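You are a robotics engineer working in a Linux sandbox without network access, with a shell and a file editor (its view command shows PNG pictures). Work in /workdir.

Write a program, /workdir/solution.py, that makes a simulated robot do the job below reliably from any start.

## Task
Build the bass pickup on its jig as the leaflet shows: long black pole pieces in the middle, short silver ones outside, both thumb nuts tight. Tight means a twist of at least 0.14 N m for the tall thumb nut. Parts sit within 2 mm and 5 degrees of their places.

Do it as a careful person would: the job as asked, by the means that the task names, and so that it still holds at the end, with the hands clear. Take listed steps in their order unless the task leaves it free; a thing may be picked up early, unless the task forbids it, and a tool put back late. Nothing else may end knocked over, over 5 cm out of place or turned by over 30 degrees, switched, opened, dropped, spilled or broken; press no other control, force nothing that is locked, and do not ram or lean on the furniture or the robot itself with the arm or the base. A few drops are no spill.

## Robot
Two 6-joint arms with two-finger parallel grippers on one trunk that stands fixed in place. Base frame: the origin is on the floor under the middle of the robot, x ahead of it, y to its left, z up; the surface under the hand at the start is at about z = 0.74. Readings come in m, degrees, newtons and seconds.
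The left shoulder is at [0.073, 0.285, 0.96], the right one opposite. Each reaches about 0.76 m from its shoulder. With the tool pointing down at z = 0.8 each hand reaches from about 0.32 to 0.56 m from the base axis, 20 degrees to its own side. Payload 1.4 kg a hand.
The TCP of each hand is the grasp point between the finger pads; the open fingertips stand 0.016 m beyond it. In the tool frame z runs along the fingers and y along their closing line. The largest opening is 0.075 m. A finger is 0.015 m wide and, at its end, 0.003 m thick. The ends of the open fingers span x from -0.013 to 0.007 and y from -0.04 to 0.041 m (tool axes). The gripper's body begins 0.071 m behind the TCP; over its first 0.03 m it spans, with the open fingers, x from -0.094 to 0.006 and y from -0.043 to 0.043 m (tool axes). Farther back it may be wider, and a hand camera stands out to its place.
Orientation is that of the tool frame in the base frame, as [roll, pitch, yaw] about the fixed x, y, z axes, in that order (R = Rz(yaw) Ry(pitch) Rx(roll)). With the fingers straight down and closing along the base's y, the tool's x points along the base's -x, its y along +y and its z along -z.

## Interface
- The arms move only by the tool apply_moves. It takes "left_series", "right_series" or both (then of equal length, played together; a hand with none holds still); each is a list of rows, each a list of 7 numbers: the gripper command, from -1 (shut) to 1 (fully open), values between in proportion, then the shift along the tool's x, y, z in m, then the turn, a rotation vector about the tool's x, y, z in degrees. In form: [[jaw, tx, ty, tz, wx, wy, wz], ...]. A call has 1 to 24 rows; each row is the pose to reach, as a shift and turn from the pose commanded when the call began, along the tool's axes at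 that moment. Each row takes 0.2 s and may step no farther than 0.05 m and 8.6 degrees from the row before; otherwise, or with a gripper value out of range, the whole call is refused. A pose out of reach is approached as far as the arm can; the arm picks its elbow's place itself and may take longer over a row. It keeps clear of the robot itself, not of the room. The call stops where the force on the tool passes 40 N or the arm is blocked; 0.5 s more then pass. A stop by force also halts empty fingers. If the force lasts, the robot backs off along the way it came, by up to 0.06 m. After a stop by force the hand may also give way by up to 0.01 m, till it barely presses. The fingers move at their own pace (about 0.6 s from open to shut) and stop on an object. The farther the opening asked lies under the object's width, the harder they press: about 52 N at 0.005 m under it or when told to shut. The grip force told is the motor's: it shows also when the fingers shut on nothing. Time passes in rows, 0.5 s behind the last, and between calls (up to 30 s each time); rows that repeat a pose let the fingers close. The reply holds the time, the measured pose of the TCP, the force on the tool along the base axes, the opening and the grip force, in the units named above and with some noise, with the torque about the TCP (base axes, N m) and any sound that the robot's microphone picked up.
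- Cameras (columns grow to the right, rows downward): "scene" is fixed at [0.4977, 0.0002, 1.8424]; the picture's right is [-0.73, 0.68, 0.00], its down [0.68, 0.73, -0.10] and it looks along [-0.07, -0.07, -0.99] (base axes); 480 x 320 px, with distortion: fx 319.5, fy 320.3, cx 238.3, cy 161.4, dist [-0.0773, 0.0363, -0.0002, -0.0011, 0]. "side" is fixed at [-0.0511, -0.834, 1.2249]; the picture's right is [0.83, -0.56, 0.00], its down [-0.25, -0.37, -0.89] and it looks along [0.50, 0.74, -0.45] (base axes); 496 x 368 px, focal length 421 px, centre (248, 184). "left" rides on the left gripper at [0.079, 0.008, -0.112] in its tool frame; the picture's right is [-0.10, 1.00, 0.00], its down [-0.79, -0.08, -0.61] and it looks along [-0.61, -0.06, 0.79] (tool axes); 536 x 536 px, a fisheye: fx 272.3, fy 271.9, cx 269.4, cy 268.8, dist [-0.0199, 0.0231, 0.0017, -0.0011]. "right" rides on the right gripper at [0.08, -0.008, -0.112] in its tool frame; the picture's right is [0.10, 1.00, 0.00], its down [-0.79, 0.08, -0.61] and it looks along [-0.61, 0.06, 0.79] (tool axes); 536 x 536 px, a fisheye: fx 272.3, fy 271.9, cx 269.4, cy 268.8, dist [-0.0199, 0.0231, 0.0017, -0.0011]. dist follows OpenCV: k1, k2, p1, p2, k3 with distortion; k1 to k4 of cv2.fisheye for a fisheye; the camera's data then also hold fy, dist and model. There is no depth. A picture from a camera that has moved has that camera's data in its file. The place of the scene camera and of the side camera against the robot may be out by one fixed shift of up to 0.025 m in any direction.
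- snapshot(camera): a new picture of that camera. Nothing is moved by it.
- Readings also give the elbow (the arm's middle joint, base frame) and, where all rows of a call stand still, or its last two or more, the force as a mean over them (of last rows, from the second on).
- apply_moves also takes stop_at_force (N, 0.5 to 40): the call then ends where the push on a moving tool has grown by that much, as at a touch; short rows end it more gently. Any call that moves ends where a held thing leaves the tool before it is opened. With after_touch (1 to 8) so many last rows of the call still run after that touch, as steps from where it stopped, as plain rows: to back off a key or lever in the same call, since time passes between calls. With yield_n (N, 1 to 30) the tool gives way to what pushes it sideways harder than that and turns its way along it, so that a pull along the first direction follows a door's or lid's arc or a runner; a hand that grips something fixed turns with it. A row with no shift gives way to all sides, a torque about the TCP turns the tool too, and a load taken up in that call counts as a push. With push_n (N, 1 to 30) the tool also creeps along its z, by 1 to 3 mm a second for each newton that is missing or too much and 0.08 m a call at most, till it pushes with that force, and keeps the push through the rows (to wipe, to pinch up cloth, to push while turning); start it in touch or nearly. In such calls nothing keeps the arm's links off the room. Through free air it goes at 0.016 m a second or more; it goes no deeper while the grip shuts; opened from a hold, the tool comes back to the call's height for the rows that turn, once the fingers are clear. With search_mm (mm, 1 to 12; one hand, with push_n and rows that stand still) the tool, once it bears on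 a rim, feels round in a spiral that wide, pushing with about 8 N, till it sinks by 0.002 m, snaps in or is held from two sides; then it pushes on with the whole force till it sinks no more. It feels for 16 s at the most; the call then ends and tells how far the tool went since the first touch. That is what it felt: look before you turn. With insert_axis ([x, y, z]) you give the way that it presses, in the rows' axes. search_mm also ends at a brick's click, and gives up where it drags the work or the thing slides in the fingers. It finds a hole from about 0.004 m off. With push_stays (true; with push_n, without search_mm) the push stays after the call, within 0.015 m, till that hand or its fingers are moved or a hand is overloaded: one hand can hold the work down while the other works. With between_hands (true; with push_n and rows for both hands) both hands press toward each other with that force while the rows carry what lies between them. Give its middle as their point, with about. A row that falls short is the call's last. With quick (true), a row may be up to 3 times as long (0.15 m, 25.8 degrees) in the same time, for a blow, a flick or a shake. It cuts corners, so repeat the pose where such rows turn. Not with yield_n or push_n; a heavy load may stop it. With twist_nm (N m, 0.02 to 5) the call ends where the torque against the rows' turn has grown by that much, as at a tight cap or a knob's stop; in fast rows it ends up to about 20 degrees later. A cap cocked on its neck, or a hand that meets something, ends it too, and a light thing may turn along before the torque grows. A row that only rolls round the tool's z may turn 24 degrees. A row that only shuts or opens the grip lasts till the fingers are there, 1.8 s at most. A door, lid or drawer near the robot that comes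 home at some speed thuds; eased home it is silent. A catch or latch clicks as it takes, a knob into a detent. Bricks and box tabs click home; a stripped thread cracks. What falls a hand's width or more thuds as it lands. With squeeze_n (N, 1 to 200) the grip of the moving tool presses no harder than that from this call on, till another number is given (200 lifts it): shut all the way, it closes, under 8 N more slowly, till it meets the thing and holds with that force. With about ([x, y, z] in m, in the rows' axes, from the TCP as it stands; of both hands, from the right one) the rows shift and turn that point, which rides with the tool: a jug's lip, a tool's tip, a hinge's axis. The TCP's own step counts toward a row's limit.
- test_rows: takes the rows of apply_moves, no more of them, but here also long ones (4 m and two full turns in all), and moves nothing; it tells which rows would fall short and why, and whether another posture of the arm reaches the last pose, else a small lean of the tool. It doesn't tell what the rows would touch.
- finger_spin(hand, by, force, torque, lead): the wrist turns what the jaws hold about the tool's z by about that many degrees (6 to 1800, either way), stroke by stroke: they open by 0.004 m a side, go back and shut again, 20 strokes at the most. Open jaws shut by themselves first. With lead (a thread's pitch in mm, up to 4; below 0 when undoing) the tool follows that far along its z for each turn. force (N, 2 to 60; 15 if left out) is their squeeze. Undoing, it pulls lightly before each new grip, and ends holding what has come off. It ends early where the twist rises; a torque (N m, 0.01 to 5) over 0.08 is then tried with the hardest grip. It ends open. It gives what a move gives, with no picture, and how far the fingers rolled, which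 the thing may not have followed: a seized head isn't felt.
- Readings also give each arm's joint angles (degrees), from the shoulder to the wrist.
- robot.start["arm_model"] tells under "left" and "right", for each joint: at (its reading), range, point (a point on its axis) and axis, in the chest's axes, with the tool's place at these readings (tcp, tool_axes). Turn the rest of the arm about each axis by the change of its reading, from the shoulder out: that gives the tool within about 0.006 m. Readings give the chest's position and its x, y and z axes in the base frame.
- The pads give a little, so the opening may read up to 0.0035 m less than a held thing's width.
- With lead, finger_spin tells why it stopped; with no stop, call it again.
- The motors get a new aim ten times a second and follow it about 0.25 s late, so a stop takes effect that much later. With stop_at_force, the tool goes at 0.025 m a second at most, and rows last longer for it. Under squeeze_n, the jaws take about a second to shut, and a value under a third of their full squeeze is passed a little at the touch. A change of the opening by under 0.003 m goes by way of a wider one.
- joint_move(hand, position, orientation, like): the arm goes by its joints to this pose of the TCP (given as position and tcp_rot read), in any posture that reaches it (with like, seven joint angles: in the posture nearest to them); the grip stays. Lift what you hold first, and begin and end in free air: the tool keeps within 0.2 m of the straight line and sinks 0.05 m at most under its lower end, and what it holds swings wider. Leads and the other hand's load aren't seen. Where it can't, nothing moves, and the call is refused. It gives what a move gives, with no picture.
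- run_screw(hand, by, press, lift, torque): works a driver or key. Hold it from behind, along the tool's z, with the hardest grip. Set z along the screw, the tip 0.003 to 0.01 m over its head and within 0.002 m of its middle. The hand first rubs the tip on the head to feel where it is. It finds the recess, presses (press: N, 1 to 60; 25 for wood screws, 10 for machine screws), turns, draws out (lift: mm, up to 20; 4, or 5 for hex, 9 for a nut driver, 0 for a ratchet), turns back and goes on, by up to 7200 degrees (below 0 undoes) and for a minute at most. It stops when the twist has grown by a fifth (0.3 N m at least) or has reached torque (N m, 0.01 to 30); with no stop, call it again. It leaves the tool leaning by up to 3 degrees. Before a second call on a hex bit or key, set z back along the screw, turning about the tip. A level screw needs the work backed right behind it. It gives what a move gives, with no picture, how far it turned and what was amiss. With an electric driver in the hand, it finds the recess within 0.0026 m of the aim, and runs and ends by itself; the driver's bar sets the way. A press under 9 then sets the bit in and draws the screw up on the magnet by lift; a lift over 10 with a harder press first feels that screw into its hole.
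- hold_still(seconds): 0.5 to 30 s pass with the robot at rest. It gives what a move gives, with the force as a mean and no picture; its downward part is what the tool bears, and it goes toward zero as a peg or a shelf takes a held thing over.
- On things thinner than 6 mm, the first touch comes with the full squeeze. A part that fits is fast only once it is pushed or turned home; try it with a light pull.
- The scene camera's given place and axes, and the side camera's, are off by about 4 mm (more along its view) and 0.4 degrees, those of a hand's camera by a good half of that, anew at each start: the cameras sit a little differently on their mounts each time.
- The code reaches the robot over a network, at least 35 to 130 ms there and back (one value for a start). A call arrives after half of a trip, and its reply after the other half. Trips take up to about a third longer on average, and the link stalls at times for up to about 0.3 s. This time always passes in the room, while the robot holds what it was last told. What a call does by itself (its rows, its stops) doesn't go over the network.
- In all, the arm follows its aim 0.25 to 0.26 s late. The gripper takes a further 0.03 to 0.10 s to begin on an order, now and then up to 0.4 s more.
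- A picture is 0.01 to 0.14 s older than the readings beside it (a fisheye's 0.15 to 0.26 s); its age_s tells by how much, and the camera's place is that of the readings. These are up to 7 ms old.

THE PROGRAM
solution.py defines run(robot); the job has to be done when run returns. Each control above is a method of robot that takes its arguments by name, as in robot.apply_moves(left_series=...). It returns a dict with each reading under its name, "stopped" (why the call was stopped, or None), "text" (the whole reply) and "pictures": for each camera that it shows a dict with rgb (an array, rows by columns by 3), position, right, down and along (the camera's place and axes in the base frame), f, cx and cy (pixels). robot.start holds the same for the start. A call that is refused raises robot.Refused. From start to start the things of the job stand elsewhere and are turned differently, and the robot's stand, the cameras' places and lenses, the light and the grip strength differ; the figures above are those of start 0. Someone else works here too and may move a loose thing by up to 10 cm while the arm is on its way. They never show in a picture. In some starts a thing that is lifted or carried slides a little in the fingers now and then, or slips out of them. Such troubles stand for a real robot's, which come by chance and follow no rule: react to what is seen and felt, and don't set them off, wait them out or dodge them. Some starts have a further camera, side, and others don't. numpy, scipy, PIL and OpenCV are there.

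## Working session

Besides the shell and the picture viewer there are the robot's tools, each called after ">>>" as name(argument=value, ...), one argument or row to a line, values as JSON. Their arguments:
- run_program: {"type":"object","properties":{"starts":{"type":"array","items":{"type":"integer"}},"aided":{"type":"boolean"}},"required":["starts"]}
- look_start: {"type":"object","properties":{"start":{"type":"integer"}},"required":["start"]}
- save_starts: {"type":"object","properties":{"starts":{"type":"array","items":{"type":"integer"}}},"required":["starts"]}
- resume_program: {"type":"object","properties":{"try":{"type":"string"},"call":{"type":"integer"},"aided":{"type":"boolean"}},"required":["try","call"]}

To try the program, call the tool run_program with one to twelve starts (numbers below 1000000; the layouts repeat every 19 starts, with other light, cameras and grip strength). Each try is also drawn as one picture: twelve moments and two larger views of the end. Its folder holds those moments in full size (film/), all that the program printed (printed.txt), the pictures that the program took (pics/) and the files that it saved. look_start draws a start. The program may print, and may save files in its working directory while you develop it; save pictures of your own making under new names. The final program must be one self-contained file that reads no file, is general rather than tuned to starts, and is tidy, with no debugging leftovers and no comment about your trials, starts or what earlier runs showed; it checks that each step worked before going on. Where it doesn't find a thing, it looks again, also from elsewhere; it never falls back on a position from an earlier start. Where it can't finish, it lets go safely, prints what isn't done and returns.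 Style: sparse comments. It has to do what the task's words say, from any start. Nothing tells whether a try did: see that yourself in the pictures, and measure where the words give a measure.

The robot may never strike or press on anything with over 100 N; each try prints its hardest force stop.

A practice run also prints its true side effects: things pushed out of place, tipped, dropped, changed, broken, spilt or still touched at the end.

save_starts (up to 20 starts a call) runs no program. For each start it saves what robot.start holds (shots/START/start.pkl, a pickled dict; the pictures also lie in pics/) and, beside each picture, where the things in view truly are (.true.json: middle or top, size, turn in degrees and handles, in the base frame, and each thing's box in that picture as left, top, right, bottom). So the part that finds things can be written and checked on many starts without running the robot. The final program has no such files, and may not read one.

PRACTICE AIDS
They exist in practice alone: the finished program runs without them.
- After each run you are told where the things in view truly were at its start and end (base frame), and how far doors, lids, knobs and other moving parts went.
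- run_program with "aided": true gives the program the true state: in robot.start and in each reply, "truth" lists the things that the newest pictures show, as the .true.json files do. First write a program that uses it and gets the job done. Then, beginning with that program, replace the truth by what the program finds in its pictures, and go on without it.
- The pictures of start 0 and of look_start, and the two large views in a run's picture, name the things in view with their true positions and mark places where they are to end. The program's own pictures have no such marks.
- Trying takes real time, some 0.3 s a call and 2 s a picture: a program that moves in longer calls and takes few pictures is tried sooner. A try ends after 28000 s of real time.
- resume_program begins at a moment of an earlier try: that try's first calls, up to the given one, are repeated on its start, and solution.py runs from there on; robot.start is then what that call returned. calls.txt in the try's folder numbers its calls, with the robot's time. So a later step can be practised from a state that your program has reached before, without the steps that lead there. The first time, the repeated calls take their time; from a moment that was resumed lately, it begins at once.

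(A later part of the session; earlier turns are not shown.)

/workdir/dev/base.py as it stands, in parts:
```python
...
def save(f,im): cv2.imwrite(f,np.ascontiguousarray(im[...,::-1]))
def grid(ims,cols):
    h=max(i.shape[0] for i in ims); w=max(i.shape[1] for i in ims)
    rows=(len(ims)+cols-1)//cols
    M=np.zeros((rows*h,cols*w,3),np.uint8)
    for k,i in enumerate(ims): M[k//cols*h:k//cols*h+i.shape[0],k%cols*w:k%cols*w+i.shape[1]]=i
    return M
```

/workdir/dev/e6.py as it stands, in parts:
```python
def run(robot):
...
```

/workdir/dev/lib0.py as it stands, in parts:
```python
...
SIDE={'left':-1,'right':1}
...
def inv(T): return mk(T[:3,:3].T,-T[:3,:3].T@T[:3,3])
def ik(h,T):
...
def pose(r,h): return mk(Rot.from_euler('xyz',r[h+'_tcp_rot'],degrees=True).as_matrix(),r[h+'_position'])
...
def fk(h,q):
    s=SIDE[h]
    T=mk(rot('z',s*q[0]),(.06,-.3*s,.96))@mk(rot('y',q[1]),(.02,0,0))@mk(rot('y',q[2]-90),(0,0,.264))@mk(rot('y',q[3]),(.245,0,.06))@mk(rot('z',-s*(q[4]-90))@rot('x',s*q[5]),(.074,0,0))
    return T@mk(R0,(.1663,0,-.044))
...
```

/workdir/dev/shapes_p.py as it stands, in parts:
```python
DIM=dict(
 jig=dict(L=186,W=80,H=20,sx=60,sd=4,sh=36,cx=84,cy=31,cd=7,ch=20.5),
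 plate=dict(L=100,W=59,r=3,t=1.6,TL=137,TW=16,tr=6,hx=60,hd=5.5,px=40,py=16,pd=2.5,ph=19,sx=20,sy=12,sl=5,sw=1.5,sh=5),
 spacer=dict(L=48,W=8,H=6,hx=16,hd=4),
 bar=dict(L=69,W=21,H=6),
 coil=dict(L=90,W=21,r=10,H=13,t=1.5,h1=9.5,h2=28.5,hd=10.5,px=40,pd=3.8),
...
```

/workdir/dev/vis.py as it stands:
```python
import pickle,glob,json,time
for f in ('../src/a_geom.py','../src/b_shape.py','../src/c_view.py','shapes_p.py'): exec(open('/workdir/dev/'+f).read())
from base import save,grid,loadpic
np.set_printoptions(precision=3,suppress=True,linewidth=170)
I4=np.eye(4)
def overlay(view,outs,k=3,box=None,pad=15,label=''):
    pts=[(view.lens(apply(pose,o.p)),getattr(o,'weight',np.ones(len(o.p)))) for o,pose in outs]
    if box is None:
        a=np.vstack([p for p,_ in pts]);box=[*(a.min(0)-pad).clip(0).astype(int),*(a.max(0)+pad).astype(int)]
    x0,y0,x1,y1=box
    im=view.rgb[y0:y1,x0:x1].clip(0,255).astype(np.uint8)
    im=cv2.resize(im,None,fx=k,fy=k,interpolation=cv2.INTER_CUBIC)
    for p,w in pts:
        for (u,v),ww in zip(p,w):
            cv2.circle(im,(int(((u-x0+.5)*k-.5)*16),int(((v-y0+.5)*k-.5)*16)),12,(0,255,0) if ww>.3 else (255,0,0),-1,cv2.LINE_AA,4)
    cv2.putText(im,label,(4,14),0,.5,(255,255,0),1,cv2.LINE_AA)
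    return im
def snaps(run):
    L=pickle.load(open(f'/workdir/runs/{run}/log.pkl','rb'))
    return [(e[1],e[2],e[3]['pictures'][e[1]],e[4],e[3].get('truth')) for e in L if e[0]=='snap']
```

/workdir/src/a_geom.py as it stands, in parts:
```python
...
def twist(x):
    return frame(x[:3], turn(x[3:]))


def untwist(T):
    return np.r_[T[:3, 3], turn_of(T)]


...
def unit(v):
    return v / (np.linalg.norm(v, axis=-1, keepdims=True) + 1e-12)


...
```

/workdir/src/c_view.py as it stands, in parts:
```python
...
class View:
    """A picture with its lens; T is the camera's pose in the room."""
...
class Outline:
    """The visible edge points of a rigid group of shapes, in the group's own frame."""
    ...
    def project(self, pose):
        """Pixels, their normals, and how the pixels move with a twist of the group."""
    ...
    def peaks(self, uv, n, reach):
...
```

>>> run_program(
  starts=[4,10,6],
  aided=true,
)

```text
start 4: the program ran to its end; ended at 134 s after 158 calls; force stops 0; side effects: none; picture: runs/009_start4/film.png
truly, at the start (base frame, m): pickup base plate middle [0.559, -0.023, 0.749], turned 48.0 degrees; ferrite bar middle [0.325, -0.111, 0.743], turned 38.0 degrees; maple spacer middle [0.437, 0.207, 0.757], turned 0.0 degrees; pickup coil middle [0.618, 0.246, 0.746], turned 83.0 degrees; maple spacer middle [0.437, 0.142, 0.757], turned 0.0 degrees; pickup coil middle [0.353, 0.247, 0.746], turned 63.0 degrees; short pole piece middle [0.529, -0.17, 0.757], turned -66.0 degrees; long pole piece middle [0.541, -0.197, 0.759], turned -66.0 degrees; long pole piece middle [0.565, -0.252, 0.759], turned -66.0 degrees; long pole piece middle [0.56, -0.156, 0.759], turned -66.0 degrees; long pole piece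 middle [0.584, -0.211, 0.759], turned -66.0 degrees; pickup shell middle [0.317, 0.009, 0.751], turned -100.0 degrees; tall thumb nut middle [0.405, -0.4, 0.754], turned -66.0 degrees; tall thumb nut middle [0.45, -0.349, 0.754], turned -12.0 degrees; pickup parts board middle [0.5, 0.175, 0.747], turned -90.0 degrees; pole piece rack middle [0.563, -0.204, 0.746], turned -66.0 degrees
truly, at the end (base frame, m): pickup base plate middle [0.559, -0.023, 0.749], turned 48.0 degrees; ferrite bar middle [0.325, -0.111, 0.743], turned 38.0 degrees; maple spacer middle [0.437, 0.207, 0.757], turned 0.0 degrees; pickup coil middle [0.618, 0.246, 0.746], turned 83.0 degrees; maple spacer middle [0.437, 0.142, 0.757], turned 0.0 degrees; pickup coil middle [0.353, 0.247, 0.746], turned 63.0 degrees; short pole piece middle [0.529, -0.17, 0.757], turned -66.0 degrees; long pole piece middle [0.541, -0.197, 0.759], turned -66.0 degrees; long pole piece middle [0.565, -0.252, 0.759], turned -66.0 degrees; short pole piece middle [0.553, -0.225, 0.757], turned -66.0 degrees; short pole piece middle [0.572, -0.184, 0.757], turned -66.0 degrees; long pole piece middle [0.56, -0.156, 0.759], turned -66.0 degrees; long pole piece middle [0.584, -0.211, 0.759], turned -66.0 degrees; short pole piece middle [0.596, -0.238, 0.757], turned -66.0 degrees; pickup shell middle [0.317, 0.009, 0.751], turned -100.0 degrees; tall thumb nut middle [0.405, -0.4, 0.754], turned -66.0 degrees

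start 10: the program ran to its end; ended at 149 s after 140 calls; force stops 0; side effects: none; picture: runs/009_start10/film.png
truly, at the start (base frame, m): pickup base plate middle [0.368, -0.003, 0.762], turned 148.0 degrees; ferrite bar middle [0.371, 0.289, 0.743], turned -123.0 degrees; maple spacer middle [0.515, 0.285, 0.757], turned 6.0 degrees; pickup coil middle [0.341, -0.009, 0.747], turned -147.0 degrees; maple spacer middle [0.522, 0.22, 0.757], turned 6.0 degrees; pickup coil middle [0.639, 0.048, 0.746], turned 24.0 degrees; short pole piece middle [0.412, -0.144, 0.757], turned -98.0 degrees; long pole piece middle [0.408, -0.173, 0.759], turned -98.0 degrees; long pole piece middle [0.4, -0.233, 0.759], turned -98.0 degrees; short pole piece middle [0.404, -0.203, 0.757], turned -98.0 degrees; short pole piece middle [0.442, -0.178, 0.757], turned -98.0 degrees; long pole piece middle [0.446, -0.148, 0.759], turned -98.0 degrees; long pole piece middle [0.438, -0.208, 0.759], turned -98.0 degrees; short pole piece middle [0.434, -0.237, 0.757], turned -98.0 degrees; pickup shell middle [0.57, -0.156, 0.751], turned -107.0 degrees; tall thumb nut middle [0.431, -0.325, 0.754], turned -138.0 degrees
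truly, at the end (base frame, m): pickup base plate middle [0.368, -0.003, 0.762], turned 148.0 degrees; ferrite bar middle [0.371, 0.289, 0.743], turned -123.0 degrees; maple spacer middle [0.515, 0.285, 0.757], turned 6.0 degrees; pickup coil middle [0.341, -0.009, 0.747], turned -147.0 degrees; maple spacer middle [0.522, 0.22, 0.757], turned 6.0 degrees; pickup coil middle [0.639, 0.048, 0.746], turned 24.0 degrees; short pole piece middle [0.412, -0.144, 0.757], turned -98.0 degrees; long pole piece middle [0.408, -0.173, 0.759], turned -98.0 degrees; long pole piece middle [0.4, -0.233, 0.759], turned -98.0 degrees; short pole piece middle [0.404, -0.203, 0.757], turned -98.0 degrees; short pole piece middle [0.442, -0.178, 0.757], turned -98.0 degrees; long pole piece middle [0.446, -0.148, 0.759], turned -98.0 degrees; long pole piece middle [0.438, -0.208, 0.759], turned -98.0 degrees; short pole piece middle [0.434, -0.237, 0.757], turned -98.0 degrees; pickup shell middle [0.57, -0.156, 0.751], turned -107.0 degrees; tall thumb nut middle [0.431, -0.325, 0.754], turned -138.0 degrees

start 6: the program crashed; ended at 43 s after 39 calls; force stops 0; side effects: none; picture: runs/009_start6/film.png
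truly, at the start (base frame, m): pickup base plate middle [0.337, 0.252, 0.749], turned -39.0 degrees; ferrite bar middle [0.351, 0.084, 0.743], turned 75.0 degrees; maple spacer middle [0.451, 0.329, 0.757], turned 6.0 degrees; pickup coil middle [0.516, 0.427, 0.746], turned 151.0 degrees; maple spacer middle [0.457, 0.264, 0.757], turned 6.0 degrees; pickup coil middle [0.643, 0.476, 0.746], turned 22.0 degrees; short pole piece middle [0.309, -0.024, 0.757], turned -89.0 degrees; long pole piece middle [0.309, -0.054, 0.759], turned -89.0 degrees; long pole piece middle [0.311, -0.114, 0.759], turned -89.0 degrees; short pole piece middle [0.31, -0.084, 0.757], turned -89.0 degrees; short pole piece middle [0.343, -0.053, 0.757], turned -89.0 degrees; long pole piece middle [0.343, -0.023, 0.759], turned -89.0 degrees; long pole piece middle [0.344, -0.083, 0.759], turned -89.0 degrees; short pole piece middle [0.345, -0.113, 0.757], turned -89.0 degrees; pickup shell middle [0.537, -0.174, 0.751], turned -122.0 degrees; tall thumb nut middle [0.291, -0.205, 0.754], turned -128.0 degrees
truly, at the end (base frame, m): pickup base plate middle [0.337, 0.252, 0.749], turned -39.0 degrees; ferrite bar middle [0.351, 0.084, 0.743], turned 75.0 degrees; maple spacer middle [0.451, 0.329, 0.757], turned 6.0 degrees; pickup coil middle [0.516, 0.427, 0.746], turned 151.0 degrees; maple spacer middle [0.457, 0.264, 0.757], turned 6.0 degrees; pickup coil middle [0.643, 0.476, 0.746], turned 22.0 degrees; short pole piece middle [0.309, -0.024, 0.757], turned -89.0 degrees; long pole piece middle [0.309, -0.054, 0.759], turned -89.0 degrees; long pole piece middle [0.311, -0.114, 0.759], turned -89.0 degrees; short pole piece middle [0.31, -0.084, 0.757], turned -89.0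 degrees; short pole piece middle [0.343, -0.053, 0.757], turned -89.0 degrees; long pole piece middle [0.343, -0.023, 0.759], turned -89.0 degrees; long pole piece middle [0.344, -0.083, 0.759], turned -89.0 degrees; short pole piece middle [0.345, -0.113, 0.757], turned -89.0 degrees; pickup shell middle [0.537, -0.174, 0.751], turned -122.0 degrees; tall thumb nut middle [0.291, -0.205, 0.754], turned -128.0 degrees
Traceback (most recent call last):
  File "solution.py", line 92, in run
    series(b,h,[fk(h,qn+a*e)]*2)
    ~~~~~~^^^^^^^^^^^^^^^^^^^^^^
  File "solution.py", line 70, in series
    r=b.r=b.robot.apply_moves(**{h+'_series':rows},**kw);b.cmd[h]=Ts[-1]
          ~~~~~~~~~~~~~~~~~~~^^^^^^^^^^^^^^^^^^^^^^^^^^^
Refused: row 1 steps farther than a row can; nothing moved
```

```bash
cd /workdir/dev; cat > o9.py <<'E'
from lib0 import *
def qest(r,h):
    q=np.array(r[h+'_joint angles'])[[0,1,3,4,5,6]];M=pose(r,h)
    def f(q):
        T=fk(h,q);return np.r_[(T[:3,3]-M[:3,3])*1e3/.1,Rot.from_matrix(T[:3,:3]@M[:3,:3].T).as_rotvec(degrees=True)/.04]
    f0=f(q);J=np.array([(f(q+.01*e)-f0)/.01 for e in np.eye(6)]).T
    return q-np.linalg.solve(J.T@J+np.eye(6)/.04**2,J.T@f0)
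if __name__=='__main__':
  for s in(4,10,6):
    L=pickle.load(open(f'../runs/009_start{s}/log.pkl','rb'));j=None;out={}
    for i,e in enumerate(L):
        if e[0]=='mark':j=e[1];q0=qest(L[i-1][3],'right');c0=ik('right',L[i-1][2]);out[j]=[];prev=q0;continue
        if j is None or (i+1<len(L) and L[i+1][0]=='mark'):continue
        q=qest(e[3],'right');c=ik('right',e[2])
        out[j].append((c[j]-c0[j],q[j]-c0[j]) if s==4 else ((c[j]-prev[j],q[j]-prev[j]) if s==6 else (q[j]-prev[j],)));prev=q
    print(s)
    for j in out:
        for k in range(len(out[j][0])):print(j,' '.join('%5.2f'%x[k] for x in out[j]))
E
python3 o9.py
```

```text
4
0  0.00  0.10  0.20  0.30  0.40  0.50  0.60  0.70  0.80  0.90  1.00  0.75  0.63  0.50  0.38  0.25  0.13  0.00 -0.12 -0.25 -0.37 -0.50 -0.50 -0.50 -0.50
0 -0.01 -0.01  0.07  0.13  0.20  0.32  0.45  0.45  0.55  0.72  0.78  0.76  0.57  0.64  0.55  0.49  0.44  0.37  0.20  0.12  0.01 -0.19 -0.18 -0.19 -0.19
1  0.00  0.24  0.48  0.72  0.96  1.20  1.44  1.68  1.92  2.16  2.40  1.80  1.50  1.20  0.90  0.60  0.30  0.00 -0.30 -0.60 -0.90 -1.20 -1.20 -1.20 -1.20
1  0.04  0.05  0.05  0.09  0.08  0.37  0.48  0.60  1.06  1.12  1.79  1.74  1.73  1.71  1.71  1.55  1.24  0.81  0.73  0.52  0.22 -0.07 -0.06 -0.08 -0.09
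2  0.00  0.24  0.48  0.72  0.96  1.20  1.44  1.68  1.92  2.16  2.40  1.80  1.50  1.20  0.90  0.60  0.30  0.00 -0.30 -0.60 -0.90 -1.20 -1.20 -1.20 -1.20
2  0.01 -0.00  0.62  0.61  1.11  1.23  1.33  1.33  1.80  1.91  2.55  2.49  2.11  1.62  1.21  1.20  1.00  0.37  0.32  0.01 -0.19 -0.35 -0.34 -0.34 -0.34
3  0.00  0.13  0.26  0.39  0.52  0.65  0.78  0.91  1.04  1.17  1.30  0.98  0.81  0.65  0.49  0.33  0.16  0.00 -0.16 -0.33 -0.49 -0.65 -0.65 -0.65 -0.65
3 -0.19  0.01  0.02  0.01  0.10  0.05  0.59  0.61  0.60  0.61  0.98  1.11  0.81  0.72  0.72  0.75  0.64  0.63  0.40  0.40  0.39  0.30  0.28  0.28  0.28
4  0.00  0.10  0.20  0.30  0.40  0.50  0.60  0.70  0.80  0.90  1.00  0.75  0.62  0.50  0.38  0.25  0.12  0.00 -0.12 -0.25 -0.38 -0.50 -0.50 -0.50 -0.50
4 -0.04 -0.04 -0.04  0.01  0.13  0.11  0.11  0.28  0.22  0.22  0.69  0.68  0.67  0.68  0.53  0.53  0.52  0.08  0.08  0.06  0.08 -0.17 -0.33 -0.33 -0.33
5  0.00  0.14  0.28  0.42  0.56  0.70  0.84  0.98  1.12  1.26  1.40  1.05  0.88  0.70  0.52  0.35  0.18  0.00 -0.18 -0.35 -0.53 -0.70 -0.70 -0.70 -0.70
5 -0.19 -0.19  0.03  0.04  0.04  0.23  0.23  0.23  0.53  0.53  0.81  0.81  0.75  0.75  0.75  0.46  0.48  0.34  0.34  0.13  0.04 -0.55 -0.54 -0.54 -0.54
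10
0 -0.04 -0.02 -0.00 -0.02  0.06  0.03  0.06  0.22  0.00 -0.08 -0.04 -0.10 -0.15 -0.11 -0.16 -0.14  0.15  0.05  0.08 -0.08 -0.05 -0.04
1 -0.05  0.00  0.06  0.32  0.21  0.25  0.30  0.81 -0.03 -0.00 -0.01  0.00 -0.24 -0.46 -0.43 -0.58  0.41  0.25  0.26 -0.31 -0.03 -0.20
2  0.21  0.18  0.48  0.33  0.58  0.69  0.96  0.49 -0.11 -0.07 -0.25 -0.46 -0.43 -0.45 -0.68 -0.67  0.71  0.41  0.37 -0.02 -0.04 -0.20
3 -0.00  0.14  0.15  0.19  0.18  0.19  0.41  0.20  0.01 -0.01 -0.09 -0.09 -0.18 -0.11 -0.03 -0.18  0.09  0.01  0.24 -0.15 -0.28 -0.00
4  0.20 -0.01  0.10  0.21  0.10  0.14  0.21  0.21  0.04 -0.06  0.00 -0.10 -0.30 -0.16 -0.12 -0.20  0.07  0.15  0.09 -0.11 -0.10 -0.06
5  0.01  0.05  0.14  0.28  0.25  0.25  0.28  0.24 -0.10 -0.20 -0.30 -0.25 -0.28 -0.30 -0.42 -0.56  0.19  0.30  0.08 -0.37 -0.13 -0.39Traceback (most recent call last):
  File "/workdir/dev/o9.py", line 10, in <module>
    L=pickle.load(open(f'../runs/009_start{s}/log.pkl','rb'));j=None;out={}
                  ~~~~^^^^^^^^^^^^^^^^^^^^^^^^^^^^^^^^^^^^^^
FileNotFoundError: [Errno 2] No such file or directory: '../runs/009_start6/log.pkl'
```

```bash
cd /workdir/dev; cat >> shapes_p.py <<'E'
from scipy.spatial import ConvexHull
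DIM['jaw']=dict(xf=6,xk=6,xc=6,zt=16,ty=1.5,ky=6.5,kz=-4,cy=30,cz=-42,bx=-5,bz=8,by=0,ex=-45,ez=-40,ey=0,y0=0,iy=1)
class Jaws:
    def __init__(self,width,d=None):
        d=type('D',(),d or DIM['jaw'])
        tip_in,tip_out,kink,corner=(d.xf,d.y0,d.zt),(d.xf,d.ty,d.zt),(d.xk,d.ky,d.kz),(d.xc,d.cy,d.cz)
        heel,back=(d.bx,d.by,d.bz),(d.ex,d.ey,d.ez)
        lines=[(tip_out,kink,.1,.9,16),(kink,corner,.08,.85,24),(tip_in,tip_out,.3,.7,3),(heel,back,.1,.9,30)]
        hulls=[[tip_in,tip_out,kink,(-1,0,d.zt),(-1,1.5,d.zt),heel,(d.xk,0,d.kz),(-15,0,d.kz),(-15,d.ky,d.kz)],
               [kink,corner,(d.xk,0,d.kz),(-15,0,d.kz),(-15,d.ky,d.kz),(d.xc,4,-56),(d.xc,32,-56),(-60,0,-56),(-60,20,-56)]]
        self.p,self.t,self.run,self.hulls=[],[],[],[]
        for s in(1,-1):
            place=lambda p:(np.array(p,float)*MM+[0,width/2,0])*[1,s,1]
            for a,b,u0,u1,n in lines:
                a,b=place(a),place(b)
                self.p.append(a+np.outer(np.linspace(u0,u1,n),b-a));self.t.append(np.tile(unit(b-a),(n,1)));self.run.append(np.full(n,len(self.run)))
            self.hulls+=[ConvexHull(place(h)).equations for h in hulls]
        self.hulls.append(ConvexHull(np.array(list(itertools.product((-94,6),(-47,47),(-56,-200))))*MM).equations)
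        self.p,self.t,self.run=np.vstack(self.p),np.vstack(self.t),np.concatenate(self.run)
    def edges(self,eye): return self.p,self.t,0*self.p,self.run
    def blocks(self,points,eye,grow=0.):
        hidden=np.zeros(len(points),bool)
        for E in self.hulls:
            a=points@E[:,:3].T+E[:,3]-grow;b=E[:,:3]@eye+E[:,3]-grow
            t=a/np.where(np.abs(a-b)<1e-12,1e-12,a-b)
            near=np.where(a>0,np.where(b>0,2,t),0).max(1);far=np.where(b>0,t,1).min(1)
            hidden|=near<far
        return hidden
E
cat > o10.py <<'E'
from cal import *
import lib0
def tool_in_cam(pic,r,h): return inv(View(pic).T)@lib0.pose(r,h)
groups=[]
for s in range(19):
    d=pickle.load(open(f'../shots/{s}/start.pkl','rb'))
    for h in SIDE: groups.append((f'{s}{h[0]}',[(d['pictures'][h],d[h+'_gripper_width'])],tool_in_cam(d['pictures'][h],d,h)))
for run in('005_start0','008_start10'):
    S=[x for x in snaps(run) if x[1]=='jaw'];h=S[0][0]
    groups.append((run,[(p,r[h+'_gripper_width']) for _,_,p,r,_ in S if r[h+'_gripper_width']>.005],tool_in_cam(S[0][2],S[0][3],h)))
print(untwist(inv(groups[0][2])),untwist(inv(groups[1][2])),untwist(inv(groups[2][2])))
G=[]
COV=np.diag(np.r_[[2*MM]*3,[.3*DEG]*3]**2)
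def covtool(P):
    A=np.eye(6);c=inv(P)[:3,3];A[:3,3:]=np.cross(np.eye(3),c)
    return A@COV@A.T
for name,L,P in groups:
    vs=[(View(p),w) for p,w in L]
    pose,_,q,o=fit(vs[0][0],[(Jaws(vs[0][1]),I4)],P,covtool(P));vs[0][0].slopes={}
    G.append([name,vs,P,pose])
d=DIM['jaw'];free=['zt','ty','ky','kz','cy','xk','xc','bx','by','ex','ey','xf']
for wd in(3,2,2,1.5,1,1,.7,.5,.5):
    H=np.eye(len(free))*3;g=np.zeros(len(free));keep=[];ws=[];rs=[]
    for name,vs,P,pose in G:
        A=np.linalg.inv(covtool(P))*3;b=-A@untwist(inv(P)@pose);B=np.zeros((6,len(free)))
        for v,w in vs:
            sh=Jaws(w);o=Outline(v,[(sh,I4)],pose);uv,n,J=o.project(pose)
            D=np.array([np.einsum('ni,nij,nj->n',n,J[:,:,:3],(Jaws(w,{**d,k:d[k]+.01}).p-sh.p)/.01) for k in free]).T
            J=np.einsum('ni,nia->na',n,J);where,st=o.peaks(uv,n,max(2,2*wd));ww=st*np.exp(-.5*(where/wd)**2);k=ww.argmax(1);r=np.arange(len(k));ww=ww[r,k];t=where[r,k]
            A+=(J.T*ww)@J;B+=(J.T*ww)@D;b+=(J.T*ww)@t;H+=(D.T*ww)@D;g+=(D.T*ww)@t;ws.append(ww);rs.append(t)
        A=np.linalg.inv(A);H-=B.T@A@B;g-=B.T@A@b;keep.append((A,B,b))
    x=np.linalg.solve(H,g)
    for k,dx in zip(free,x):d[k]+=dx
    for e,(A,B,b) in zip(G,keep):e[3]=e[3]@twist(A@(b-B@x))
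    w=np.concatenate(ws);r=np.concatenate(rs);print(w.mean().round(2),np.sqrt((w*r*r).sum()/w.sum()).round(2),{k:round(float(d[k]),2) for k in free})
E=np.array([untwist(inv(P)@pose)/np.r_[[MM]*3,[DEG]*3] for _,_,P,pose in G]);print(E.mean(0),E.std(0));print(E[[0,-2,21,-1]])
ims=[]
for e in(G[-1],):
    for v,w in e[1][1::2]:
        pose,_,q,o=fit(v,[(Jaws(w),I4)],e[3],covtool(e[2])*.01,search=False);v.rgb=255*(v.rgb/255)**.6;ims.append(overlay(v,[(o,pose)],3))
save('../v/a.png',grid(ims,3))
E
python3 o10.py
```

```text
[ 0.0795  0.0086 -0.112  -0.4958 -0.5471  1.6015] [ 0.0796 -0.0071 -0.112  -0.533  -0.4842  1.4156] [ 0.08    0.0075 -0.1118 -0.4953 -0.5446  1.6023]
0.68 1.47 {'zt': 15.49, 'ty': 2.3, 'ky': 5.87, 'kz': -4.1, 'cy': 30.1, 'xk': 6.36, 'xc': 4.5, 'bx': -8.56, 'by': -0.37, 'ex': -49.36, 'ey': 1.65, 'xf': 5.66}
0.67 0.84 {'zt': 15.4, 'ty': 2.58, 'ky': 5.26, 'kz': -2.86, 'cy': 29.89, 'xk': 6.33, 'xc': 3.38, 'bx': -9.7, 'by': -0.27, 'ex': -51.6, 'ey': 2.17, 'xf': 5.09}
0.68 0.78 {'zt': 15.53, 'ty': 2.67, 'ky': 5.06, 'kz': -2.18, 'cy': 29.79, 'xk': 6.33, 'xc': 2.46, 'bx': -10.17, 'by': -0.25, 'ex': -52.88, 'ey': 2.39, 'xf': 4.86}
0.67 0.58 {'zt': 15.53, 'ty': 2.79, 'ky': 4.74, 'kz': -1.05, 'cy': 29.37, 'xk': 6.42, 'xc': 1.99, 'bx': -10.34, 'by': -0.26, 'ex': -53.72, 'ey': 2.54, 'xf': 4.72}
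0.65 0.4 {'zt': 15.29, 'ty': 2.83, 'ky': 4.46, 'kz': 0.43, 'cy': 28.76, 'xk': 6.36, 'xc': 1.95, 'bx': -10.46, 'by': -0.26, 'ex': -54.23, 'ey': 2.63, 'xf': 4.79}
0.66 0.37 {'zt': 15.03, 'ty': 2.79, 'ky': 4.36, 'kz': 1.39, 'cy': 28.0, 'xk': 6.29, 'xc': 2.21, 'bx': -10.59, 'by': -0.25, 'ex': -54.61, 'ey': 2.69, 'xf': 4.97}
0.63 0.29 {'zt': 14.74, 'ty': 2.73, 'ky': 4.34, 'kz': 2.03, 'cy': 27.21, 'xk': 6.17, 'xc': 2.64, 'bx': -10.72, 'by': -0.24, 'ex': -54.84, 'ey': 2.73, 'xf': 5.2}
0.59 0.24 {'zt': 14.61, 'ty': 2.68, 'ky': 4.38, 'kz': 2.41, 'cy': 26.59, 'xk': 6.03, 'xc': 3.05, 'bx': -10.78, 'by': -0.23, 'ex': -54.92, 'ey': 2.75, 'xf': 5.34}
0.59 0.24 {'zt': 14.51, 'ty': 2.65, 'ky': 4.41, 'kz': 2.66, 'cy': 26.02, 'xk': 5.95, 'xc': 3.44, 'bx': -10.83, 'by': -0.23, 'ex': -54.95, 'ey': 2.75, 'xf': 5.43}
[ 0.0352 -0.4346 -0.0016  0.0273  0.0007  0.0047] [2.1105 1.5097 2.6009 0.0946 0.0965 0.0708]
[[ 0.779   2.4072  2.1393 -0.0405  0.1213 -0.1632]
 [ 0.6309  2.3333  2.1539 -0.0776  0.0478 -0.1675]
 [ 1.1554 -1.3959 -2.2706  0.0595 -0.0743  0.0408]
 [ 1.0487 -1.3415 -2.3446  0.0275 -0.1628  0.0238]]
```

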